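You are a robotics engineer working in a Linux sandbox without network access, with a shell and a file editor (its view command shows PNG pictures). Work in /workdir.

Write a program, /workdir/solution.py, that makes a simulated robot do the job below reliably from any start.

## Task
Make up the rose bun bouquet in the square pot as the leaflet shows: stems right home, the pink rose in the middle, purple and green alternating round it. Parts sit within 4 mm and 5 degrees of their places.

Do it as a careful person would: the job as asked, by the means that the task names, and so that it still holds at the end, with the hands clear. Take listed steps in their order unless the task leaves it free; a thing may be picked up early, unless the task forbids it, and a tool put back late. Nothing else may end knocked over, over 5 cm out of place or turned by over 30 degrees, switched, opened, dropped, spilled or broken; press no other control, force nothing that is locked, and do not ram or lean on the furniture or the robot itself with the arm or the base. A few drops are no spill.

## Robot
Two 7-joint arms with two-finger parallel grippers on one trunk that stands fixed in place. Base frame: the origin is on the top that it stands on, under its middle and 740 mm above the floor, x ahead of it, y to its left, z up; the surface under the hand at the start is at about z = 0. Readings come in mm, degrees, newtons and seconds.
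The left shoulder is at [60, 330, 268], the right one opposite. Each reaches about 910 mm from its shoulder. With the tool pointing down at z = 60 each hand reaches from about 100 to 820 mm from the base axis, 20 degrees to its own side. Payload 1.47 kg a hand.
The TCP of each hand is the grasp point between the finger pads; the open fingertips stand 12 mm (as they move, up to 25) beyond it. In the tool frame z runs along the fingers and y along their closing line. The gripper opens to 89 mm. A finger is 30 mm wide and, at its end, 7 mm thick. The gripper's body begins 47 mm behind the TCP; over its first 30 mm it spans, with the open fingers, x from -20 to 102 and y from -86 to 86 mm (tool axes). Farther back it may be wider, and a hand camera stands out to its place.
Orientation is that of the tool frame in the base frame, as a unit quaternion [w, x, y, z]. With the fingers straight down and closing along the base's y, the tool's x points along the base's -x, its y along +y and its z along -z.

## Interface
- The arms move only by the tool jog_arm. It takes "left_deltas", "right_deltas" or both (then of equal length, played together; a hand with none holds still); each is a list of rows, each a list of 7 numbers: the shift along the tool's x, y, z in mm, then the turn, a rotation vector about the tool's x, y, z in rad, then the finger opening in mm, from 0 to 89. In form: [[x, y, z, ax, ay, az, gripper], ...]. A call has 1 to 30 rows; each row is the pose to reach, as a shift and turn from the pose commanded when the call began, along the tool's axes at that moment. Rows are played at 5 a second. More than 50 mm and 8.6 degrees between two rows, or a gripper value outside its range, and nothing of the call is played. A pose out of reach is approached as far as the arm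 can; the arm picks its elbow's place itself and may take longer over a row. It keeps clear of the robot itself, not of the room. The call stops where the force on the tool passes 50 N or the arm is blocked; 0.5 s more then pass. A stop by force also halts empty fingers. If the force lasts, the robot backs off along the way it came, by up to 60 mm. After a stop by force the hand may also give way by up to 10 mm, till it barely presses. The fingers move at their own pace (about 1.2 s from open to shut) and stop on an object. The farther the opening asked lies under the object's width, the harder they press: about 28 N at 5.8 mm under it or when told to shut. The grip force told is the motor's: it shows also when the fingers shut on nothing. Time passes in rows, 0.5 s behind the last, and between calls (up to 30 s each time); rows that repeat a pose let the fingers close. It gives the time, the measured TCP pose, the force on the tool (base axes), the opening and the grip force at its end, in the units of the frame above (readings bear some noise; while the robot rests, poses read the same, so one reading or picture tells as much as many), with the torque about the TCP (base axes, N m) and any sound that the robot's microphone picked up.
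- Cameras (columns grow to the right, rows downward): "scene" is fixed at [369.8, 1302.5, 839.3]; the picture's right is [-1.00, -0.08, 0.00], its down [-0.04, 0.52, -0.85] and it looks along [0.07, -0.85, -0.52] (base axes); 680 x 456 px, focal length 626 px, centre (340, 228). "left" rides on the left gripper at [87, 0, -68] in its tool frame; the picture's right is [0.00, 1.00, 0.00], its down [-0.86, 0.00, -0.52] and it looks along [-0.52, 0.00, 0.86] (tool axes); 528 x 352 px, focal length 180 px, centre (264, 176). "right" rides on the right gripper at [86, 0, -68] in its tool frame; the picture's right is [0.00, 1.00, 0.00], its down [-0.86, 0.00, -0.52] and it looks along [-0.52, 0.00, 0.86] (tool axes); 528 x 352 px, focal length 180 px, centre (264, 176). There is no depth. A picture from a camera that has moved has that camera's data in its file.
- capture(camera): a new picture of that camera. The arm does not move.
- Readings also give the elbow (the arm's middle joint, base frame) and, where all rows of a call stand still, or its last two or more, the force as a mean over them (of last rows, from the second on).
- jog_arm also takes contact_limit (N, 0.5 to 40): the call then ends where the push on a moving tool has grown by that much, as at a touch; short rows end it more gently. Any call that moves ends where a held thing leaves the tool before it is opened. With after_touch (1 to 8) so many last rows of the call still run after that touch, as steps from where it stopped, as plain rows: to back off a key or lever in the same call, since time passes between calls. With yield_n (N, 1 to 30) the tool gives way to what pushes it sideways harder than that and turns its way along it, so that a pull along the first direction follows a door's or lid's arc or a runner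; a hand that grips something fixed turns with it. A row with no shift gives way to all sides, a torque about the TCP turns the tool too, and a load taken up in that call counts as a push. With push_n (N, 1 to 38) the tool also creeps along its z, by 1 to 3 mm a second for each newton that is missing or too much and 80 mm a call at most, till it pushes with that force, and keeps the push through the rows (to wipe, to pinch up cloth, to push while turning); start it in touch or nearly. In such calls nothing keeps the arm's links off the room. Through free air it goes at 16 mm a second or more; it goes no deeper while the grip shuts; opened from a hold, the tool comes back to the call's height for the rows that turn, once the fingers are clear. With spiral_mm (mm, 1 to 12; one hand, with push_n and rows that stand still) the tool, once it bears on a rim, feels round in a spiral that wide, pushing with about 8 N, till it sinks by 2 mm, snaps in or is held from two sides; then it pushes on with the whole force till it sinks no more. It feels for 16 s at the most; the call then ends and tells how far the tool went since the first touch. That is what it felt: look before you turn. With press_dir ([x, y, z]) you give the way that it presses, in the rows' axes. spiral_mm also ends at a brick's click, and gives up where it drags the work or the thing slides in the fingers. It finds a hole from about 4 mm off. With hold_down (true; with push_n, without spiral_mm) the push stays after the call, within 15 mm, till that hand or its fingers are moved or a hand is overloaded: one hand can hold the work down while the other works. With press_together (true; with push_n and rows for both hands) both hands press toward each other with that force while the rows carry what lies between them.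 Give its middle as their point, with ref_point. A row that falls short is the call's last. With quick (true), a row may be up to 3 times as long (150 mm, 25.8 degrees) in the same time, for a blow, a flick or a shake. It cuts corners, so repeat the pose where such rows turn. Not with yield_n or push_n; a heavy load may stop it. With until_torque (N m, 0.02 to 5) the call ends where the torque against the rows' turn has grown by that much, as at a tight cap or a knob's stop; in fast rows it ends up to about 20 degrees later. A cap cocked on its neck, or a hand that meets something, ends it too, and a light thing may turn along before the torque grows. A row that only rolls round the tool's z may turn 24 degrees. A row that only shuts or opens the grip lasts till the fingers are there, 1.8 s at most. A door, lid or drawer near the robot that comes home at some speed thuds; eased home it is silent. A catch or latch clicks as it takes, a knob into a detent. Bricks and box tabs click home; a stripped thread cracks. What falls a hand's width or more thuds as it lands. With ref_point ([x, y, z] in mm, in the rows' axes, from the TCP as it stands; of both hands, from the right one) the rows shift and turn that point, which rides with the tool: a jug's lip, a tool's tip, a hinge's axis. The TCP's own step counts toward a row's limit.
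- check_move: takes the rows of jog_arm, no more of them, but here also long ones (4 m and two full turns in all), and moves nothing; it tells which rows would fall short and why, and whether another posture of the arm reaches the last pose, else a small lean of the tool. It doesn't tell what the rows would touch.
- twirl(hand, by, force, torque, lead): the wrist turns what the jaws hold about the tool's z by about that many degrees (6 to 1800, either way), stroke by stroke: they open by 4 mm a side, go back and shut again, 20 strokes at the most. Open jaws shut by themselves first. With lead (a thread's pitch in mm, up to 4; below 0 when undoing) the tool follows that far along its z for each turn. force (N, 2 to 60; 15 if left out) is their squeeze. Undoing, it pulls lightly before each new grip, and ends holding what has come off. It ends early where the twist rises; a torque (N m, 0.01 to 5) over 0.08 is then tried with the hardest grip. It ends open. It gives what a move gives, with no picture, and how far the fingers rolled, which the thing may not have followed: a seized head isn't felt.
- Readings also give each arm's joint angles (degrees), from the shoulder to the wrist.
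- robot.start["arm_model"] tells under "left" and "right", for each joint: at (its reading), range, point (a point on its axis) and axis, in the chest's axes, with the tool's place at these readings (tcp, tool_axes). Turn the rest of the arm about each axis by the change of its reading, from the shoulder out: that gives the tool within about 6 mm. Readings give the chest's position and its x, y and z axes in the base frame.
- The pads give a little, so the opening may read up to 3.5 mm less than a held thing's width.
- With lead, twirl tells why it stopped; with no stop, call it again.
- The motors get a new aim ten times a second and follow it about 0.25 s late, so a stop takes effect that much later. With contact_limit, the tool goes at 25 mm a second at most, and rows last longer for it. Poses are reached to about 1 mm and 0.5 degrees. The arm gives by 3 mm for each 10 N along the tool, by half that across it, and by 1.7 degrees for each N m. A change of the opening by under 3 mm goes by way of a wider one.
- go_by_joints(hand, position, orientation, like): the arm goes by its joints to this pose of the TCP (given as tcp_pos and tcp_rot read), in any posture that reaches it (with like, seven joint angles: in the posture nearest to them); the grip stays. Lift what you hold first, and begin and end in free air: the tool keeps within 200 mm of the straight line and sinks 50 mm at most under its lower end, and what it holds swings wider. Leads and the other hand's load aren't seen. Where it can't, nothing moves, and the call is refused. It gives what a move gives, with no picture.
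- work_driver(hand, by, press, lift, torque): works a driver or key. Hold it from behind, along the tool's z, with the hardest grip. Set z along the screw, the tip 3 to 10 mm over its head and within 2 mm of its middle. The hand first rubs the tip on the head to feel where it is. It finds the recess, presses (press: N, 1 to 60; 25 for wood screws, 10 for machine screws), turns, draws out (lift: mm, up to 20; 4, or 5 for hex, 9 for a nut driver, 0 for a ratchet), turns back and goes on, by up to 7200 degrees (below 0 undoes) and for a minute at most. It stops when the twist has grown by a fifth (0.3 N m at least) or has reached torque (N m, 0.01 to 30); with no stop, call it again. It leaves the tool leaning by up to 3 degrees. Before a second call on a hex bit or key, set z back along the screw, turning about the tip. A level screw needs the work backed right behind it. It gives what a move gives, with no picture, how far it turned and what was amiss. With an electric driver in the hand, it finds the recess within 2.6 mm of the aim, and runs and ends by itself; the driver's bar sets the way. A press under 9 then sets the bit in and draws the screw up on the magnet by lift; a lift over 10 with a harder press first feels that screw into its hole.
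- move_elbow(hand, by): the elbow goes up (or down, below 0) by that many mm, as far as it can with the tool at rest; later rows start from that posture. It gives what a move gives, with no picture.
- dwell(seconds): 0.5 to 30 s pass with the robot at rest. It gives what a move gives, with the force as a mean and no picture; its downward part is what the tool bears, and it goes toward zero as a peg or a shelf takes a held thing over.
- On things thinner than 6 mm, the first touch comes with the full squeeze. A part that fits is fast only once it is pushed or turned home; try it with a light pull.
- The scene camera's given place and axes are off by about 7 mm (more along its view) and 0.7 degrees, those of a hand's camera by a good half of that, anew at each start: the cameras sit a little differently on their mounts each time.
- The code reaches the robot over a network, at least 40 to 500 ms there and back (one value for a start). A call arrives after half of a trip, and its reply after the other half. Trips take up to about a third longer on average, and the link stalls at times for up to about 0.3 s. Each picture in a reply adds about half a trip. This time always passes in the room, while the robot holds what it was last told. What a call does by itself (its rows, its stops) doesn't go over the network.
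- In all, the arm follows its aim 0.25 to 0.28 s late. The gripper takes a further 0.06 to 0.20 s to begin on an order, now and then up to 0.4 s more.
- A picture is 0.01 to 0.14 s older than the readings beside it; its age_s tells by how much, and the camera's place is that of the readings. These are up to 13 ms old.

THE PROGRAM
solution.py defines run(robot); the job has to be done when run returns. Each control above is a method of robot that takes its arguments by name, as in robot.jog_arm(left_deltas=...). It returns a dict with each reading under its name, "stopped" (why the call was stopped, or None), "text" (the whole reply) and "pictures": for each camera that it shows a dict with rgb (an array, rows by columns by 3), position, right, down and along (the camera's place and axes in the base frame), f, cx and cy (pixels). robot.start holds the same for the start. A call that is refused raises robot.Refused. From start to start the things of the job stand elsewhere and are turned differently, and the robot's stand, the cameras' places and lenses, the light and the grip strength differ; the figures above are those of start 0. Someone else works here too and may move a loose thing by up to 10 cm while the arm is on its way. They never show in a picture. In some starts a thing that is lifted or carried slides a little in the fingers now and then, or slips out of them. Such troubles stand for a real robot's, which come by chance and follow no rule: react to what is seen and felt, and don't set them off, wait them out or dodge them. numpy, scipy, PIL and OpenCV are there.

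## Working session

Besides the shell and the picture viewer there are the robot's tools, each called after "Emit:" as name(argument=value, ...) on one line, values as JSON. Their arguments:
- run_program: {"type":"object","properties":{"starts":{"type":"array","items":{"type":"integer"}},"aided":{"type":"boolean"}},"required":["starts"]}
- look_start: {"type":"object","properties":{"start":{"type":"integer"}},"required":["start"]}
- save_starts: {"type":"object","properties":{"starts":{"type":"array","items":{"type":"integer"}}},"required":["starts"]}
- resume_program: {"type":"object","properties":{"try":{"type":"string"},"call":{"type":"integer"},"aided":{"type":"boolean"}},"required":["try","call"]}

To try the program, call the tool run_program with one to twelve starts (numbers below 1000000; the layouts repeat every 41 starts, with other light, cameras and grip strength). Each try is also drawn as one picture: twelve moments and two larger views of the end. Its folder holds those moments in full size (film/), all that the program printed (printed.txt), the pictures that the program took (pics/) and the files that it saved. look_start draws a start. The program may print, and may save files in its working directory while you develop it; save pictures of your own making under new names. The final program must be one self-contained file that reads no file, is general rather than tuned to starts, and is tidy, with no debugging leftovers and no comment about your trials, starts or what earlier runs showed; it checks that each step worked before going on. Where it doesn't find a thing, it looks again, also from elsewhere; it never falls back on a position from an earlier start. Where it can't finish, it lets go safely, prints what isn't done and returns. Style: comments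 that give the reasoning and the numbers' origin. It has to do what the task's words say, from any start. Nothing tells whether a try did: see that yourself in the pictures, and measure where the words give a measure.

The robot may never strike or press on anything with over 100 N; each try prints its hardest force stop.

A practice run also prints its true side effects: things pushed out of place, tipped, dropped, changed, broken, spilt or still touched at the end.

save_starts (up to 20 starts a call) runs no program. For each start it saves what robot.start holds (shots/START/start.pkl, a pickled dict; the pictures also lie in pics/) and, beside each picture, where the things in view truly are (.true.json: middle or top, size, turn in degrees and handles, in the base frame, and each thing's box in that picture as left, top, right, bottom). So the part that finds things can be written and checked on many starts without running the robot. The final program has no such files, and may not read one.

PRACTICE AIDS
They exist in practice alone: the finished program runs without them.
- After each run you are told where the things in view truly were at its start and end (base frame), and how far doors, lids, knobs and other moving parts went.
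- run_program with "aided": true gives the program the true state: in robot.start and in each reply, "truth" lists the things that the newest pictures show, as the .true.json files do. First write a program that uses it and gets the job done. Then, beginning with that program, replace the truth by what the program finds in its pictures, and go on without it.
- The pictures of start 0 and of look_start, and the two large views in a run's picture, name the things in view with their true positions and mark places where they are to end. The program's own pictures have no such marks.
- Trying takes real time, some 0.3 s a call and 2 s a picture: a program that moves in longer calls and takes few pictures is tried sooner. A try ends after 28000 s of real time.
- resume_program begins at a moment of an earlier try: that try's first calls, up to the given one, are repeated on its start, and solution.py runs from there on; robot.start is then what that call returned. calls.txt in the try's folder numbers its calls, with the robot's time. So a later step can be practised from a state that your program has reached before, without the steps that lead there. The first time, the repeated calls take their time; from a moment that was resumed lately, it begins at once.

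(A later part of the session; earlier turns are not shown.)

```bash
cd /workdir && cat src/d_arm.py src/e_view.py
```

```text
# ------------------------------------------------------------------ the robot's body
# Sizes come from the data sheet and from pictures of one arm taken by the other.

OPEN = 89.0
CAMERA = pose([86.5, 0, -67.5],
              Rotation.from_matrix(np.array([[0, 1, 0], [-0.856, 0, -0.517],
                                             [-0.517, 0, 0.856]]).T).as_matrix())

# The mast between the arms: foot, plate, leaning pole, head.
MAST = [Cylinder(pose(), 0, 75, 55), Box(pose([-20, 0, 85]), (95, 34, 20)),
        rod([-5, 0, 100], [-150, 0, 720], 24), Box(pose([-110, 0, 820]), (130, 90, 130))]
MAST_BALLS = np.vstack([chain([0, 0, 35], [0, 0, 60], 2, 55), chain([50, 0, 88], [-90, 0, 88], 5, 32),
                        chain([-5, 0, 100], [-150, 0, 720], 20, 26)])

# Balls on the left arm's links 1 to 6 with all joints at zero, from its foot; the right arm is
# its mirror image.
LINK_BALLS = [
    [(0, -10, 268, 62)],
    [(0, -82, 268, 56), (0, -85, 330, 50), (0, -72, 392, 54), (0, -8, 405, 58)],
    [(3, 0, 470, 54), (30, 0, 525, 56), (52, -10, 561, 58)],
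    [(52, 75, 561, 56), (20, 75, 615, 52), (-15, 62, 660, 54), (-25, 0, 675, 58)],
    [(-25, 0, 745, 52), (-25, 30, 800, 48), (-25, 62, 850, 44), (-25, 62, 904, 50)],
    [(-25, 0, 904, 52), (-65, 0, 893, 50), (-101, 0, 890, 52), (-101, 0, 945, 45)]]


def hand_balls(width):
    """The gripper at this opening, in its tool frame."""
    tip, inner = finger_tip(width), width / 2
    joint = np.array([inner + 10, tip - 46])
    knee = np.array([np.interp(width, [0, 50, OPEN], [46, 67, 80]),
                     np.interp(width, [0, 50, OPEN], [-42, -52, -67])])
    side = [(x, inner + 3.6, tip - back, 3.8) for x in (-12, -4, 4, 12)
            for back in (3.5, 11, 19, 27, 35)]
    side += [(x, inner + 7, tip, 0) for x in (-15, 15)] + [(x, inner, tip, 0) for x in (-15, 15)]
    side += [(x, inner + 9, tip - back, 5.5) for x in (-4, 4) for back in (16, 26, 36)]
    side += [(x, *joint, 10) for x in (-7, 7)] + [(0, *knee, 11), (0, *(joint + knee) / 2, 11)]
    side += [(x, y, -63, 18) for x in (-7, 18) for y in (12, 37)]
    side += [(2, 23, -90, 34), (0, 18, -125, 39), (0, 42, -163, 13)]
    middle = [(0, 0, -165, 42), (-44, 0, -90, 22), (-44, 0, -110, 22),
              (94, 0, -82, 22), (70, 0, -101, 12), (50, 0, -114, 12)]
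    return np.vstack([side, np.multiply(side, [1, -1, 1, 1]), middle])


class Arm:
    """Kinematics of one arm from the model in robot.start; all methods take stacks."""

    def __init__(self, start, hand):
        model, chest = start["arm_model"][hand], np.array(start["chest position"], float)
        self.low, self.high = np.radians(model["range"]).T
        self.points, self.axes = np.array(model["point"]) + chest, unit(model["axis"])
        self.tool = pose(model["tcp"] + chest,
                         Rotation.from_matrix(np.transpose(model["tool_axes"])).as_matrix())
        # Restate the model with all joints at zero, where LINK_BALLS are given.
        links = self.links(-np.radians([model["at"]]))[0]
        self.points = np.array([carry(T, p) for T, p in zip(links, self.points)])
        self.axes = np.array([T[:3, :3] @ a for T, a in zip(links, self.axes)])
        self.tool = links[6] @ self.tool
        self.foot = self.points[0] * [1, 1, 0]
        self.link_balls = [np.multiply(b, [1, np.sign(self.foot[1]), 1, 1]) + np.r_[self.foot, 0]
                           for b in LINK_BALLS]
        self.column = [Cylinder(pose(self.foot), 0, 250, 52), Cylinder(pose(self.foot), 0, 22, 68),
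                       Box(pose(self.foot + [-75, 0, 35]), (35, 35, 35))]
        self.column_balls = chain(self.foot + 20 * UP, self.foot + 230 * UP, 7, 52)
        # A table of elbow-up postures gives the numerical solver its first guesses.
        rng = np.random.default_rng(0)
        q = rng.uniform(self.low + 0.15, self.high - 0.15, (80000, 7))
        q[:, 1], q[:, 2] = rng.uniform(-1.3, 1.6, len(q)), rng.normal(0, 0.3, len(q))
        T = self.forward(q)
        useful = (T[:, 2, 3] > -50) & (T[:, 2, 3] < 600) & (T[:, 2, 2] < 0.5)
        self.guesses, self.guess_tree = q[useful], cKDTree(self.key(T[useful]))

    @staticmethod
    def key(T):
        return np.c_[T[:, :3, 3] - 200 * T[:, :3, 2], 200 * T[:, :3, 2], 120 * T[:, :3, 0]]

    def links(self, q):
        """(n, 7, 4, 4): how each link has moved from the model's posture."""
        T, out = np.eye(4), []
        for i, (axis, point) in enumerate(zip(self.axes, self.points)):
            K = np.cross(np.eye(3), axis)
            s, c = np.sin(q[:, i, None, None]), np.cos(q[:, i, None, None])
            R = np.eye(3) + s * K + (1 - c) * (K @ K)
            T = T @ pose(point - R @ point, R)
            out.append(T)
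        return np.stack(out, 1)

    def forward(self, q):
        return self.links(np.atleast_2d(q))[:, 6] @ self.tool

    def track(self, T, q, rounds=12):
        """Postures near q that reach the poses T, and which of them do."""
        q = np.array(q, float)
        live = np.arange(len(q))
        error = np.zeros(len(q))
        for k in range(rounds + 1):
            links = self.links(q[live])
            now = links[:, 6] @ self.tool
            # 300 mm of shift weigh as much as a radian of turn.
            e = np.c_[(T[live, :3, 3] - now[:, :3, 3]) / 300,
                      turn_of(T[live, :3, :3] @ now[:, :3, :3].swapaxes(1, 2))]
            error[live] = np.linalg.norm(e, axis=1)
            go_on = error[live] > 5e-4
            if k == rounds or not go_on.any():
                break
            live, links, now, e = live[go_on], links[go_on], now[go_on], e[go_on]
            axes = (links[..., :3, :3] @ self.axes[..., None])[..., 0]
            points = (links[..., :3, :3] @ self.points[..., None])[..., 0] + links[..., :3, 3]
            Jt = np.concatenate([np.cross(axes, now[:, None, :3, 3] - points) / 300, axes], 2)
            # A joint near its limit is left to rest; the spare seventh joint takes over.
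            ease = np.clip(self.margins(q[live]) / 0.3, 0.05, 1)[..., None]
            step = (ease * Jt @ np.linalg.solve(Jt.swapaxes(1, 2) @ (ease * Jt) + 0.001 * np.eye(6),
                                                e[..., None]))[..., 0]
            step *= np.minimum(1, 0.5 / np.abs(step).max(1))[:, None]
            q[live] = np.clip(q[live] + step, self.low + 0.07, self.high - 0.07)
        return q, error < 2e-3

    def margins(self, q):
        return np.minimum(q - self.low, self.high - q)

    def postures(self, T, tries=3):
        """Postures that reach the poses T: (index of the pose, posture) for each one found."""
        index = np.repeat(np.arange(len(T)), tries)
        if not len(T):
            return index, np.zeros((0, 7))
        nearest = self.guess_tree.query(self.key(T), tries)[1].ravel()
        q, ok = self.track(T[index], self.guesses[nearest], 18)
        return index[ok], q[ok]

    def in_reach(self, T):
        """A cheap test: the wrist's axis lies 247 mm behind the TCP, within 725 of the shoulder."""
        return dist(T[:, :3, 3] - 247 * T[:, :3, 2], self.points[0]) < 724

    def awkwardness(self, q):
        """Cost of a posture: elbow swung aside, a joint near its limit, arm stretched, wrist flipped."""
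        tight = np.maximum(0.3 - self.margins(q), 0)
        return (2 * np.maximum(np.abs(q[:, 2]) - 0.3, 0) + 8 * tight.sum(1)
                + 3 * np.maximum(0.9 - q[:, 3], 0) + 3 * np.clip(0.45 - q[:, 5], 0, 0.8))

    def balls(self, q):
        """(n, m, 4) balls of the links, from the shoulder out."""
        links = self.links(np.atleast_2d(q))
        return np.concatenate([carry_balls(links[:, i], b)
                               for i, b in enumerate(self.link_balls)], 1)

    def own_clearance(self, links, hand):
        """Of the hand (balls) and the forearm from this arm's own column and upper arm."""
        hand = hand[:, hand[0, :, 3] > 9]
        outer = np.concatenate([links[:, 12:], hand], 1)
        gaps = (np.linalg.norm(hand[:, :, None, :3] - links[:, None, :8, :3], axis=3)
                - hand[:, :, None, 3] - links[:, None, :8, 3])
        return np.minimum(clearance(outer, self.column), gaps.min((1, 2)))


# ------------------------------------------------------------------ pictures

def ramp(x, zero, one):
    return np.clip((x - zero) / (one - zero), 0, 1)


# Colours are told by a = ln(red / green) and b = ln(blue / green), which shading leaves alone.
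# With the wood balanced to WOOD, white lies at (0.04, -0.11), the stems' green at (-0.57, -0.62),
# the green roses at (-0.15, -1.5), pink at (0.56, 0.02) and purple at (0.32, 0.42).
WOOD = np.array([0.27, -0.50])
LIKENESS = {
    "wood": lambda a, b, g: ramp(a - b, 0.38, 0.52) * ramp(a, 0.04, 0.12) * ramp(b, -0.14, -0.24)
    * ramp(g, 25, 40),
    "stem": lambda a, b, g: ramp(a, -0.05, -0.25) * ramp(b - 1.1 * a, -0.85, -0.55),
    "green": lambda a, b, g: ramp(b - 1.1 * a, -0.55, -0.9) * ramp(a, 0.12, 0.0),
    "pink": lambda a, b, g: ramp(a, 0.25, 0.42) * ramp(b, -0.3, -0.15) * ramp(a - b, 0.15, 0.32),
    "purple": lambda a, b, g: ramp(b, 0.05, 0.22) * ramp(a - b, 0.32, 0.15) * ramp(a, 0.03, 0.13),
    "white": lambda a, b, g: ramp(a - b, 0.55, 0.35) * ramp(a, -0.2, -0.08) * ramp(g, 45, 75),
    # A wall's fine detail stays under 0.006 of its brightness; the patterned floor has over 0.018.
    "plain": lambda a, b, g: ramp(roughness(g, 21), 0.014, 0.008),
    # The rack is of the table's colour, but has no grain to speak of; its holes are dark dots.
    "smooth": lambda a, b, g: ramp(roughness(g, 5), 0.05, 0.015) * LIKENESS["wood"](a, b, g),
    "dot": lambda a, b, g: ramp(g / cv2.medianBlur(g.astype(np.uint8), 9).clip(1), 0.9, 0.6)}


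class Camera:
    """What is learnt about one camera: its colour cast and how it really sits on its mount."""

    def __init__(self, picture, tcp=None):
        a, b, g = chroma(picture["rgb"], (0, 0))
        wood = (a - b > 0.45) & (a > 0.05) & (g > 40) & (g < 200)
        self.cast = np.median([a[wood], b[wood]], axis=1) - WOOD if wood.sum() > 2000 else (0, 0)
        self.mount = np.eye(4)
        # A hand camera's told place is off by a steady few mm against the reading of the TCP.
        self.offset = np.zeros(3)
        if tcp is not None:
            self.offset = tcp - View(picture, self).tool[:3, 3]


def chroma(rgb, cast):
    r, g, b = cv2.split(cv2.GaussianBlur(rgb.astype(np.float32), (0, 0), 0.6) + 4)
    return np.log(r / g) - float(cast[0]), np.log(b / g) - float(cast[1]), g


def roughness(g, size):
    detail = np.abs(np.log(g / cv2.GaussianBlur(g, (0, 0), 2.5)))
    return cv2.medianBlur(np.minimum(1000 * detail, 255).astype(np.uint8), size) / np.float32(1000)


def sample(image, uv, how=cv2.INTER_LINEAR):
    """The image's values at pixel places uv (..., 2); zero outside it."""
    flat = np.clip(uv.reshape(-1, 2), -1e4, 1e4)
    rows = np.zeros((len(flat) // 256 + 1, 256, 2), np.float32)
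    rows.reshape(-1, 2)[:len(flat)] = flat
    values = cv2.remap(image, rows, None, how)
    return values.reshape((-1,) + image.shape[2:])[:len(flat)].reshape(uv.shape[:-1] + image.shape[2:])


def hand_outline(width):
    """Convex pieces of the gripper that its own camera sees, in the tool frame."""
    def block(x, y, z):
        return np.array(np.meshgrid(x, y, z)).reshape(3, -1).T

    tip, inner = finger_tip(width), width / 2
    side = [block((-16, 16), (inner, inner + 7), (tip - 42, tip)),
            block((-10, 10), (inner, inner + 14), (tip - 42, tip - 11)),
            np.vstack([block((-16, 16), (inner + 2, inner + 19), (tip - 38,)),
                       block((-16, 16), (0.6 * inner - 8, inner + 55), (-55,))])]
    return side + [p * [1, -1, 1] for p in side] + [block((-24, 36), (-55, 55), (-75, -46))]


class View:
    """One picture with its camera.

    width: the opening of the hand that carries it; body: balls of the robot that may be in the way.
    """

    def __init__(self, picture, camera, width=None, body=()):
        axes = np.column_stack([picture["right"], picture["down"], picture["along"]])
        self.told = pose(picture["position"] + camera.offset, Rotation.from_matrix(axes).as_matrix())
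        self.tool = self.told @ inverse(CAMERA)
        self.picture, self.rgb = picture, picture["rgb"]
        self.camera, self.width, self.body = camera, width, body
        # Pixel centres lie on whole numbers, half a pixel off the given centre's count.
        self.f, self.centre = picture["f"], np.array([picture["cx"], picture["cy"]]) - 0.5
        self.maps, self.drawn_for = {}, None

    @property
    def T(self):
        return self.told @ self.camera.mount

    @property
    def eye(self):
        return self.T[:3, 3]

    def local(self, points):
        T = self.T
        return (points - T[:3, 3]) @ T[:3, :3]

    def project(self, points):
        p = self.local(points)
        return p[..., :2] / np.maximum(p[..., 2:], 1e-3) * self.f + self.centre

    def on_level(self, uv, z=0.0):
        """Where the rays through the pixels uv meet the level plane at height z."""
        T = self.T
        rays = np.c_[(uv - self.centre) / self.f, np.ones(len(uv))] @ T[:3, :3].T
        return T[:3, 3] + rays * (z - T[2, 3]) / np.minimum(rays[:, 2:], -1e-3)

    def like(self, colour):
        """0 to 1 for each pixel: how much it looks like that colour."""
        if colour not in self.maps:
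            self.maps[colour] = LIKENESS[colour](*chroma(self.rgb, self.camera.cast))
        return self.maps[colour]

    def sight(self):
        """For each pixel, how far one sees before the robot is in the way; 0 on the own gripper."""
        if self.drawn_for is not self.camera.mount:
            far = np.full(self.rgb.shape[:2], 5000, np.float32)
            for ball in sorted(self.body, key=lambda ball: -dist(ball[:3], self.eye)):
                rim = carry(pose(ball[:3], frame(ball[:3] - self.eye)), ring(1.05 * ball[3], 0, 12))
                if self.local(rim)[:, 2].max() > 20:
                    fill(far, self.project(rim), dist(ball[:3], self.eye))
            if self.width is not None:
                for piece in hand_outline(self.width):
                    fill(far, self.project(carry(self.tool, piece)), 0)
            self.far = cv2.erode(far, np.ones((5, 5), np.uint8), borderValue=0)
            self.drawn_for = self.camera.mount
        return self.far

    def sees(self, points):
        """Which points are in the picture and not behind the robot."""
        return sample(self.sight(), self.project(points), cv2.INTER_NEAREST) > dist(points, self.eye)


def fill(image, uv, value):
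    hull = cv2.convexHull(np.clip(uv * 8, -2e5, 2e5).astype(np.int32))
    cv2.fillConvexPoly(image, hull, value, shift=3)


def table_matches(views, cell=1.5):
    """Pixel pairs (view, uv, view, uv) that show the same spot of the table's grain.

    The pictures are laid flat on the table first, so that their patches look alike.
    """
    eyes = np.array([v.eye for v in views])
    low, high = eyes.min(0) - 400, eyes.max(0) + 400
    grid = np.dstack(np.meshgrid(np.arange(low[0], high[0], cell), np.arange(low[1], high[1], cell), 0))
    flat = []
    for v in views:
        uv = v.project(grid).astype(np.float32)
        grey = cv2.remap(np.log(v.rgb[..., 1].astype(np.float32) + 8), uv, None, cv2.INTER_CUBIC)
        grain = cv2.GaussianBlur(grey, (0, 0), 1) - cv2.GaussianBlur(grey, (0, 0), 5)
        wood = ((v.like("wood") > 0.3) & (v.sight() > 4000)).astype(np.uint8)
        wood = cv2.remap(wood, uv, None, cv2.INTER_NEAREST) * (dist(grid, v.eye) < 1.7 * v.eye[2])
        flat.append((np.clip(128 + 500 * grain, 0, 255).astype(np.uint8),
                     cv2.erode(wood, np.ones((25, 25), np.uint8))))
    pairs = []
    for i, (image, wood) in enumerate(flat):
        for j, (other, other_wood) in enumerate(flat[:i]):
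            if not (wood & other_wood).any():
                continue
            a = cv2.goodFeaturesToTrack(image, 120, 0.05, 12, mask=wood & other_wood, blockSize=15)
            if a is None:
                continue
            b, found, unlike = cv2.calcOpticalFlowPyrLK(image, other, a, None, winSize=(25, 25),
                                                        maxLevel=2)
            good = (found[:, 0] == 1) & (unlike[:, 0] < 16)
            if good.sum() >= 4:
                a, b = (grid[0, 0] + np.c_[p[good, 0] * cell, np.zeros(good.sum())] for p in (a, b))
                pairs.append((views[i], views[i].project(a), views[j], views[j].project(b)))
    return pairs


def calibrate(views):
    """Find how the hand cameras sit on their mounts: the table's grain must agree in all views.

    Returns the number of spots that agree within 0.6 mm for each camera.
    """
    cameras = list(dict.fromkeys(v.camera for v in views))
    x = np.concatenate([np.r_[c.mount[:3, 3], 300 * turn_of(c.mount[:3, :3])] for c in cameras])

    def misfit(x):
        for camera, m in zip(cameras, x.reshape(-1, 6)):
            camera.mount = pose(m[:3], turn(m[3:] / 300))
        # The last terms hold weakly to the told place, which is good to some 4 mm.
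        return np.concatenate([(v.on_level(a) - w.on_level(b))[:, :2].ravel()
                               for v, a, w, b in pairs] + [x / 20])

    for scale in (2.0, 0.4):
        pairs = table_matches(views)
        x = least_squares(misfit, x, loss="cauchy", f_scale=scale, max_nfev=25).x
        misfit(x)
    return {c: sum((dist(v.on_level(a), w.on_level(b)) < 0.6).sum()
                   for v, a, w, b in pairs if c in (v.camera, w.camera)) for c in cameras}


# ------------------------------------------------------------------ fitting a shape to pictures

def outline(view, pieces, alike, blockers):
    """Points on the outline of a union of convex pieces: places, pixels and outward normals.

    Left out are points against other pieces of the same colour (alike), and those behind the
    robot or behind one of the solids (blockers).
    """
    painted = np.zeros(view.rgb.shape[:2], np.uint8)
    found = [(np.zeros((0, 3)), np.zeros((0, 2)), np.zeros((0, 2)))]
    for i, piece in enumerate(pieces + alike):
        if view.local(piece)[:, 2].min() < 15:
            continue
        uv = view.project(piece)
        fill(painted, uv, 1)
        if i >= len(pieces) or np.ptp(uv, axis=0).max() > 1500:
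            continue
        order = cv2.convexHull(uv.astype(np.float32), returnPoints=False)[:, 0]
        following = np.roll(order, -1)
        sides = uv[following] - uv[order]
        lengths = np.linalg.norm(sides, axis=1)
        at = np.arange(1.0, lengths.sum(), 2.0)
        k = np.searchsorted(np.cumsum(lengths), at)
        back = ((np.cumsum(lengths)[k] - at) / lengths[k])[:, None]
        places = back * piece[order[k]] + (1 - back) * piece[following[k]]
        found.append((places, view.project(places), unit(sides[k, ::-1] * [1, -1])))
    places, uv, normals = (np.concatenate(column) for column in zip(*found))
    keep = view.sees(places)
    for out in (2, 3.5):
        keep &= sample(painted, uv + out * normals, cv2.INTER_NEAREST) == 0
    places, uv, normals = places[keep], uv[keep], normals[keep]
    steps = np.geomspace(2, 130, 14)[:, None]
    rays = places[:, None] + steps * unit(view.eye - places)[:, None]
    keep = clearance(np.dstack([rays, np.zeros(rays.shape[:2])]), blockers, 1) > 0
    return places[keep], uv[keep], normals[keep]


def find_edges(view, colour, uv, normals, reach):
    """How far out along each normal (pixels) the colour ends, and whether it clearly does."""
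    steps = np.arange(-reach - 4, reach + 4.01, 0.5)
    lines = uv[:, None] + steps[:, None] * normals[:, None]
    like = sample(view.like(colour), lines)
    drop = ndimage.correlate1d(like, [1, 1, 1, 0, 0, 0, -1, -1, -1], axis=1, mode="nearest") / 3
    best = 8 + (drop - 0.25 * np.abs(steps) / (reach + 1))[:, 8:-8].argmax(1)
    rows = np.arange(len(uv))[:, None]
    clear = (drop[rows[:, 0], best] > 0.35) & (sample(view.sight(), lines)[rows[:, 0], best + 2] > 0)
    # Likeness is not linear in a blurred edge; the steepest change of the raw colour is.
    # Brightness counts less than hue there, since the wood's grain is mostly brightness.
    rgb = sample(view.rgb.astype(np.float32), lines)
    rgb -= 0.6 * rgb.mean(2, keepdims=True)
    change = rgb[rows[:, 0], best + 4] - rgb[rows[:, 0], best - 2]
    slope = np.gradient((rgb * change[:, None]).sum(2), axis=1)
    peak = best - 2 + slope[rows, best[:, None] + np.arange(-2, 4)].argmax(1)
    window = peak[:, None] + np.arange(-2, 3)
    weight = np.maximum(slope[rows, window] - 0.4 * slope[rows, peak[:, None]], 1e-9)
    return (weight * steps[window]).sum(1) / weight.sum(1), clear


Fit = namedtuple("Fit", "T share count")


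def fit(views, part, slack, axes, reaches, alike=(), blockers=()):
    """Move the part till its outline lies on its colour's edges in all the views.

    slack: how far its middle may be expected to shift (mm) and turn, along the given axes.
    reaches: how many pixels to search for the edges, round by round.
    Tells the pose, the share of the visible outline that lies on an edge, and how many points do.
    """
    prior = T = pose(part.centre, axes)
    within = inverse(T) @ part.T
    stiffness = np.diag(1 / np.square(slack))
    for reach in reaches:
        rows, gaps, total = [], [], 0
        pieces = [carry(T @ within, piece) for piece in part.shape]
        for view in views:
            places, uv, normals = outline(view, pieces, list(alike), blockers)
            total += len(uv)
            if not len(uv):
                continue
            gap, clear = find_edges(view, part.colour, uv, normals, reach)
            p, n = view.local(places[clear]), normals[clear]
            pull = np.c_[n, -(n * p[:, :2]).sum(1) / p[:, 2]] * view.f / p[:, 2:]
            pull = pull @ view.T[:3, :3].T @ T[:3, :3]
            rows.append(np.c_[pull, np.cross(carry(inverse(T), places[clear]), pull)])
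            gaps.append(gap[clear])
        if sum(map(len, gaps)) < 8:
            return Fit(part.T, 0.0, 0)
        J, gap = np.concatenate(rows), np.concatenate(gaps)
        off = inverse(T) @ prior
        off = np.r_[off[:3, 3], turn_of(off[:3, :3])]
        step = np.zeros(6)
        for scale in part.roughness + np.geomspace(reach, max(reach / 4, 0.5), 5):
            # Neighbouring points err alike, so it takes several to count as one reading.
            weight = 1 / (1 + ((gap - J @ step) / scale) ** 2) ** 2 / (2 + 6 * part.roughness)
            step = np.linalg.solve(J.T * weight @ J + stiffness,
                                   J.T @ (weight * gap) + stiffness @ off)
        T = T @ pose(step[:3], turn(step[3:]))
    count = int((np.abs(gap - J @ step) < 1.2 + part.roughness).sum())
    return Fit(T @ within, count / total, count)
```

```bash
cd /workdir && cat src/f_find.py src/g_stock.py
```

```text
# ------------------------------------------------------------------ finding the table

FLOOR_DEPTH = 740.0


def plan_grid(low, high, cell, z=0.0):
    """Points of a level grid, rows along y and columns along x."""
    return np.dstack(np.meshgrid(np.arange(low[0], high[0], cell), np.arange(low[1], high[1], cell), z))


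def votes(views, colours, points, blur=0.0, without=()):
    """For each point, its mean likeness to the colours in the views that see it.

    Near views count more. Also tells how many views see each point.
    without: convex pieces whose colour is left out.
    """
    total = np.zeros(points.shape[:-1] + (len(colours),))
    weights, seen = np.zeros((2,) + points.shape[:-1])
    for view in views:
        like = np.dstack([view.like(colour) for colour in colours])
        for piece in without:
            if view.local(piece)[:, 2].min() > 15:
                fill(like, view.project(piece), 0)
        like = cv2.GaussianBlur(like, (0, 0), blur).reshape(like.shape) if blur else like
        uv, far = view.project(points), dist(points, view.eye)
        sees = sample(view.sight(), uv, cv2.INTER_NEAREST) > far
        weight = sees * np.minimum(1, (550 / far) ** 2)
        total += weight[..., None] * sample(like, uv)
        weights += weight
        seen += sees
    return *np.moveaxis(total, -1, 0) / np.maximum(weights, 1e-6), seen


def find_table(views, feet):
    """The table's corners, and a wall along each edge where something plain is seen instead of the floor."""
    grid = plan_grid((-900, -1400), (1600, 1400), 8)
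    wood, seen = votes(views, ["wood"], grid)
    labels, _ = ndimage.label(ndimage.binary_opening((wood > 0.5) & (seen >= 2), iterations=2))
    sizes = np.bincount(labels.ravel())
    # Things on the table may cut its picture in pieces; each large piece belongs to it.
    top = (labels > 0) & (sizes[labels] > 0.1 * sizes[1:].max(initial=0))
    if top.sum() < 2000:
        raise Trouble("the table is not to be seen")
    corners = np.c_[cv2.boxPoints(cv2.minAreaRect(grid[top][:, :2].astype(np.float32))), np.zeros(4)]
    walls = []
    for a, b in zip(corners, np.roll(corners, -1, 0)):
        out = unit((a + b) / 2 - corners.mean(0))
        beyond = np.linspace(a, b, 60)[3:-3, None] + np.arange(40, 300, 20)[:, None] * out
        plain, beside = [], []
        for view in views:
            seen = beyond[view.sees(beyond)]
            plain += list(sample(view.like("plain"), view.project(seen)))
            # The rays that tell most are those that would reach the floor close beside this edge.
            floor = seen + (seen - view.eye) * FLOOR_DEPTH / view.eye[2] - (a + b) / 2
            beside += list((np.abs(floor @ unit(b - a)) < dist(a, b) / 2 + 200) & (floor @ out < 1300))
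        plain = np.compress(beside, plain) if sum(beside) >= 50 else plain
        if len(plain) < 50 or np.mean(plain) > 0.06:
            # A wall cannot stand within the 155 mm that a shoulder sweeps.
            walls.append(Convex([-out], [-max(out @ a - 10, (feet @ out).max() + 155)]))
    return corners, walls


def on_table(corners, points, margin):
    sides = unit(corners[[1, 3]] - corners[0])
    half = dist(corners[[1, 3]], corners[0]) / 2
    return (np.abs((points - corners.mean(0)) @ sides.T) < half - margin).all(-1)


# ------------------------------------------------------------------ finding things on it

def oblong(half_x, half_y, x0=0.0, y0=0.0):
    return lambda x, y: (np.abs(x - x0) < half_x) & (np.abs(y - y0) < half_y)


def border(half_x, half_y, width):
    return lambda x, y: oblong(half_x + width, half_y + width)(x, y) & ~oblong(half_x, half_y)(x, y)


def rack_holes(x, y):
    return np.hypot(np.abs(np.abs(x) - 82) - 41, y) < 4


def filled(colour, z, half_x, half_y, weight, width=16):
    return [(colour, z, oblong(half_x, half_y), weight), (colour, z, border(half_x, half_y, width), -weight)]


# How the rectangular things look from above: (colour, height, area, weight of its mean likeness).
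POT_LOOK = (filled("wood", 80, 50, 50, -1) + [("white", 80, oblong(50, 50), 0.5),
                                              ("purple", 42, border(42, 42, 10), 2)])
BOARD_LOOK = filled("wood", 8, *BOARD_HALF[:2], -1) + [("white", 8, oblong(*BOARD_HALF[:2]), 0.5)]
RACK_LOOK = filled("smooth", 40, 155, 30, 1, 12) + [("dot", 40, rack_holes, 0.5)]
LEAFLET_LOOK = [("wood", 0, oblong(*LEAFLET_HALF[:2]), -2), ("wood", 0, oblong(210, 10, 0, -106), 1),
                ("wood", 0, oblong(10, 60, -220, -36), 0.5), ("wood", 0, oblong(10, 60, 220, -36), 0.5)]


def locate(views, look, low, high, cell, angles, corners):
    """Where, between low and high, a thing with that look fits best: its pose and score."""
    maps = {}
    for colour, z, _, _ in look:
        if (colour, z) not in maps:
            grid = plan_grid(low - 240, high + 240, cell, z)
            like, seen = votes(views, [colour], grid)
            # What is unseen or off the table speaks neither for a thing nor against it.
            known = (seen > 1) & on_table(corners, grid, 0)
            maps[colour, z] = np.where(known, like, 0.5 * (colour == "wood")).astype(np.float32)
    half = cell * (235 // cell)
    offsets = plan_grid((-half, -half), (half + 1, half + 1), cell)
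    inside = ((grid >= low) & (grid <= high))[..., :2].all(2)
    best = (None, -np.inf)
    for angle in angles:
        x, y, _ = np.moveaxis(offsets @ turn(angle * UP), 2, 0)
        kernels = dict.fromkeys(maps, 0)
        for colour, z, area, weight in look:
            kernels[colour, z] += weight * area(x, y) / max(area(x, y).sum(), 1)
        score = np.where(inside, sum(cv2.filter2D(maps[key], -1, kernels[key]) for key in maps), -9)
        if score.max() > best[1]:
            best = pose(grid.reshape(-1, 3)[score.argmax()] * [1, 1, 0], turn(angle * UP)), score.max()
    return best


def find_rectangle(views, look, symmetry, corners):
    """Search the whole table coarsely, then finely round the best place."""
    T, _ = locate(views, look, corners.min(0), corners.max(0), 6, np.radians(range(0, symmetry, 4)), corners)
    angles = np.arctan2(T[1, 0], T[0, 0]) + np.radians(np.arange(-4, 4.1, 0.5))
    return locate(views, look, T[:3, 3] - 14, T[:3, 3] + 14, 2, angles, corners)


ROSE_COLOURS = ("green", "purple", "pink")
COLOURS = ("stem",) + ROSE_COLOURS


def colour_cells(views, colours, corners, without=()):
    """The cells of a 10 mm grid over the table, and how full each is of each colour."""
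    grid = plan_grid(corners.min(0), corners.max(0), 10)
    cells = grid + np.arange(10, 330, 10)[:, None, None, None] * UP
    inside = np.broadcast_to(on_table(corners, grid, 0), cells.shape[:3])
    volumes = np.zeros((len(colours) + 1,) + inside.shape)
    volumes[:, inside] = votes(views, colours, cells[inside], without=without)
    return cells, ndimage.uniform_filter(volumes[:-1] * (volumes[-1] >= 3), (1, 2, 3, 3))


def blobs(cells, volume):
    """Where a colour is densest. First come those that stand alone, unlike the leaves of a plant."""
    peaks = (volume == ndimage.maximum_filter(volume, 5)) & (volume > 0.55)
    alone = volume - ndimage.uniform_filter(volume, 11, mode="nearest")
    return cells[peaks][np.argsort(-alone[peaks])]


def directions(n):
    """n directions spread evenly over the sphere."""
    z = np.linspace(1, -1, n)
    return heading(np.arange(n) * np.pi * (3 - 5 ** 0.5)) * np.sqrt(1 - z ** 2)[:, None] + np.outer(z, UP)


def densest(views, colour, near):
    """The middle of the blob of that colour near a point."""
    steps = np.arange(-28, 29, 4.0)
    cube = near + np.stack(np.meshgrid(steps, steps, steps), -1)
    weight = votes(views, [colour], cube)[0] ** 4 * (dist(cube, near) < 29) * (cube[..., 2] > 0) + 1e-9
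    return (cube * weight[..., None]).sum((0, 1, 2)) / weight.sum()


def stalk_guesses(views, blob, rim):
    """Likely poses of a stem or holder that has its cup near the blob.

    Its cup and rod must lie on green, and the air round the rod must not.
    """
    low = np.r_[blob[:2] - rim - 20, 0]
    cells = np.moveaxis(np.mgrid[:rim / 2 + 10, :rim / 2 + 10, :(blob[2] + rim) / 4 + 5], 0, -1) * 4 + low
    volume = votes(views, ["stem"], cells, 0.7)[0]
    cup = np.vstack([ring(22, 4, 10), ring(16, -5, 5)])
    stalk = np.outer(np.linspace(-28, 22 - rim, 10), UP)
    points = np.vstack([cup, stalk, ring(16, -45, 6), ring(16, -75, 6)])
    weights = np.repeat([1.5 / len(cup), 1 / len(stalk), -0.05], [len(cup), len(stalk), 12])
    shifts = np.mgrid[-4:5, -4:5, -4:5].reshape(3, -1).T * 5.0
    at = blob + shifts[np.linalg.norm(shifts, axis=1) < 21]
    # The ways to rest: the axis, and between which heights the lower end then is. It stands (on the
    # table or in the rack), stands on its cup, lies, or leans on something.
    ways = [(UP[None], -5, 50), (-UP[None], rim - 5, rim + 13), (spins(3)[:, :3, :3] @ Stem.rest[:3, 2], -1, 7),
            (directions(1000), -4, 10), (directions(600), 10, 50)]
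    guesses = []
    for axes, lowest, highest in ways:
        end = at[:, None, 2] - (rim - 9) * axes[:, 2]
        k, n = np.nonzero((end > lowest) & (end < highest))
        index = np.rint((at[k, None] + (points @ frame(axes).swapaxes(1, 2))[n] - low) / 4).astype(int)
        score = volume[tuple(np.moveaxis(index.clip(0, np.subtract(volume.shape, 1)), 2, 0))] @ weights
        if score.max(initial=0) > 1:
            guesses.append(pose(at[k[score.argmax()]], frame(axes[n[score.argmax()]])) @ pose((9 - rim) * UP))
    return guesses


def turned_by_leaves(views, T):
    """The holder's pose, turned about its axis so that its leaves lie on green."""
    turned = T @ spins(3)[:30]
    return turned[votes(views, ["stem"], carry(turned, Holder.leaf_points))[0].mean(1).argmax()]


def clutter(cells):
    """Obstacles from heaps of green cells (the plant, the ball of twine), each down to the table."""
    tree = cKDTree(cells[:, :2])
    count, heap = connected_components(tree.sparse_distance_matrix(tree, 25))
    solids = []
    for points in (cells[heap == k] for k in range(count) if (heap == k).sum() >= 10):
        points = np.unique(np.vstack([points * (1, 1, share) for share in np.linspace(0, 1, 9)]) // 20, axis=0)
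        # Thin outer leaves do not fill a cell, so the balls are made larger than the cells.
        solids.append(Balls(np.c_[20 * points + 10, np.full(len(points), 26)]))
    return solids


# ------------------------------------------------------------------ what is where

# How far a part may be expected to shift and turn from where it is thought to be: along the base's
# axes if it stands in the room, along the tool's if it is held.
ANY_WAY = (6, 6, 6, 0.2, 0.2, 0.2)
SLIDING = (6, 6, 0.3, 0.005, 0.005, 0.15)
IN_FINGERS = (3, 0.7, 3, 0.05, 0.15, 0.05)
# A part that is where it is thought to be has over half its outline on edges; by chance, a third is.
GOOD_SHARE = 0.45
TABLE = Convex([UP], [0])
KIT = {"pot": 1, "holder": 1, "stem": 4, "green rose": 2, "purple rose": 2, "pink rose": 1}


class Stock:
    """The things on the table, as a set of views shows them."""

    def __init__(self, views, corners):
        self.corners, self.parts = corners, []
        leaflet, self.board, rack = (find_rectangle(views, look, symmetry, corners)[0]
                                     for look, symmetry in ((LEAFLET_LOOK, 360), (BOARD_LOOK, 180),
                                                            (RACK_LOOK, 180)))
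        self.fixtures = [leaflet_solid(leaflet, 8), Box(self.board @ pose(4 * UP), BOARD_HALF),
                         Box(rack @ pose(20 * UP), np.add(RACK_HALF, (2, 1, 0)))]
        cells, (stem_green, *rose_colours) = colour_cells(views, COLOURS, corners)
        self.find_holder(views, blobs(cells, stem_green))
        if self.begun:
            self.find_fitted(views)
        else:
            pot = Pot(find_rectangle(views, POT_LOOK, 90, corners)[0])
            self.adopt(views, [pot], SLIDING)
        self.find_stems(views, blobs(cells, stem_green))
        for colour, volume in zip(ROSE_COLOURS, rose_colours):
            self.find_roses(views, colour, blobs(cells, volume))
        known = [piece for part in self.parts for piece in part.pieces()]
        cells = cells[colour_cells(views, ["stem"], corners, known)[1][0] > 0.5]
        self.fixtures += clutter(cells[gaps_at(cells, self.solids()) > 15])

    def named(self, name):
        return [part for part in self.parts if part.name == name]

    def missing(self):
        return [name for name, count in KIT.items() if len(self.named(name)) < count]

    @property
    def begun(self):
        return any(holder.seat is not None for holder in self.named("holder"))

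    def solids(self, *but):
        return self.fixtures + [solid for part in self.parts if part not in but for solid in part.solids()]

    def over_board(self, points):
        """How far within the board's edge the points lie, seen from above."""
        return (BOARD_HALF[:2] - np.abs(carry(inverse(self.board), points)[..., :2])).min(-1)

    def fit(self, part, views, slack, axes=np.eye(3), reaches=(10, 6, 3, 2, 2), T=None):
        alike = [piece for other in self.parts if other is not part and other.colour == part.colour
                 for piece in other.pieces()]
        if part.roughness:
            # A rose is nearly round, and its outline says little about how it is turned.
            slack = np.minimum(slack, (9, 9, 9, 0.03, 0.03, 0.03))
        start = part if T is None else part.moved_to(T)
        return fit(views, start, slack, axes, reaches, alike, self.solids(part))

    def best_fit(self, guesses, views, slack, reaches):
        """The guess that fits the views best, moved to its fitted pose; None if none fits well.

        The likelier guesses come first, and a later one has to be clearly better.
        """
        best, found = GOOD_SHARE, None
        for part in guesses:
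            near = [view for view in views if dist(view.eye, part.centre) < 800]
            result = self.fit(part, near, slack, reaches=reaches)
            # Only what stands in the rack's holes can be partly inside it.
            sunk = clearance(carry_balls(result.T, part.balls)[None], [TABLE] + self.fixtures[1:3])[0] < -5
            if result.share > best and result.count > 40 and not (sunk and result.T[2, 2] < 0.98):
                best, found = result.share + 0.02, part.moved_to(result.T)
                found.share = result.share
        return found

    def adopt(self, views, guesses, slack):
        found = self.best_fit(guesses, views, slack, (4, 3, 2, 2))
        if found:
            self.parts.append(found)
        return found

    def unexplained(self, points):
        """Those of the points that belong to nothing in stock, as it grows."""
        return (p for p in points if gaps_at(p[None], self.fixtures[:1])[0] > 0 and
                gaps_at(p[None], [s for part in self.parts for s in part.solids()])[0] > 4)

    def find_holder(self, views, places):
        """It stands on the table or in the pot; failing that, it lies anyhow."""
        cups = [densest(views, "stem", p) for p in self.unexplained(places[:20])]
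        upright = [pose([*cup[:2], floor]) for cup in cups for floor in (0, POT_FLOOR)
                   if abs(cup[2] - floor - HOLDER_TOP + 9) < 15]
        holder = self.adopt(views, [Holder(turned_by_leaves(views, T)) for T in upright], SLIDING)
        if holder and holder.T[2, 3] > POT_FLOOR / 2:
            self.seat(holder, np.eye(4))
            self.parts.append(Pot(None))
            self.seat(self.parts[-1], inverse(IN_POT))
        elif not holder:
            self.adopt(views, [Holder(turned_by_leaves(views, T)) for cup in cups
                               for T in stalk_guesses(views, cup, HOLDER_TOP)], ANY_WAY)

    def find_fitted(self, views):
        """Which sockets have their stems already, and which cups their roses."""
        holder = self.named("holder")[0]
        rose_seats = [ON_TOP]
        for seat in STEM_SEATS:
            cup = carry(holder.T @ seat, ring(16, STEM_LENGTH - 7, 8))
            if np.sum(votes(views, COLOURS, cup)[:-1], 0).mean() > 0.8:
                self.parts.append(Stem(None))
                self.seat(self.parts[-1], seat)
                rose_seats.append(seat @ IN_CUP)
        for seat in rose_seats:
            likeness = np.mean(votes(views, ROSE_COLOURS, carry(holder.T @ seat, ring(8, 24, 6)))[:-1], 1)
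            if likeness.max() > 0.6:
                self.parts.append(Rose(None, ROSE_COLOURS[likeness.argmax()]))
                self.seat(self.parts[-1], seat)

    def find_stems(self, views, places):
        for blob in self.unexplained(places[:30]):
            if len(self.named("stem")) < KIT["stem"]:
                self.adopt(views, [Stem(T) for T in stalk_guesses(views, blob, STEM_LENGTH)], ANY_WAY)

    def find_roses(self, views, colour, places):
        for blob in self.unexplained(places[:6]):
            if len(self.named(colour + " rose")) < KIT[colour + " rose"]:
                self.adopt(views, [Rose(pose(densest(views, colour, blob) - Rose.middle * UP), colour)], ANY_WAY)

    def stands_flat(self, rose):
        """A rose's base is 36 mm across; with its middle just off the board, it leans on the edge."""
        return rose.tilt < 20 * DEG and not -24 < self.over_board(rose.centre) < 4

    def free_spots(self, part, room):
        """Places on the table or the board with that much room round them, the roomiest first."""
        spots = plan_grid(self.corners.min(0), self.corners.max(0), 25).reshape(-1, 3)
        on_board = (self.over_board(spots) > 30) & isinstance(part, Rose)
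        spots[on_board, 2] = 2 * BOARD_HALF[2]
        solids = MAST + [solid for solid in self.solids(part) if solid is not self.fixtures[1]]
        gap = np.min([gaps_at(spots + z * UP, solids, 160) for z in (20, 80)], 0)
        gap = np.where(on_board, gap, np.minimum(gap, -self.over_board(spots)))
        order = np.argsort(-gap - 200 * on_board)
        return spots[order[(gap[order] > room) & on_table(self.corners, spots[order], 100)]]

    def seat(self, part, seat):
        """Note that the part is fitted, with that pose in the holder's frame."""
        part.seat, part.T = seat, self.named("holder")[0].T @ seat

    def put_at(self, part, T):
        """Note a part's pose; the holder takes along what is fitted to it."""
        part.T = T
        if isinstance(part, Stem):
            part.T = pose(T[:3, 3], frame(T[:3, 2]))
        if isinstance(part, (Pot, Holder)) and part.tilt < 2 * DEG:
            floor = POT_FLOOR * (T[2, 3] > POT_FLOOR / 2)
            if abs(T[2, 3] - floor) < 2:
                part.T = pose([*part.centre[:2], floor], frame(UP, T[:3, 0]))
        if isinstance(part, Rose) and part.seat is None and self.stands_flat(part):
            floor = 2 * BOARD_HALF[2] * (self.over_board(part.centre) > 0)
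            if abs(T[2, 3] - floor) < 4:
                part.T = pose([*part.centre[:2], floor])
        if isinstance(part, Holder):
            for other in self.parts:
                if other.seat is not None:
                    self.seat(other, other.seat)
```

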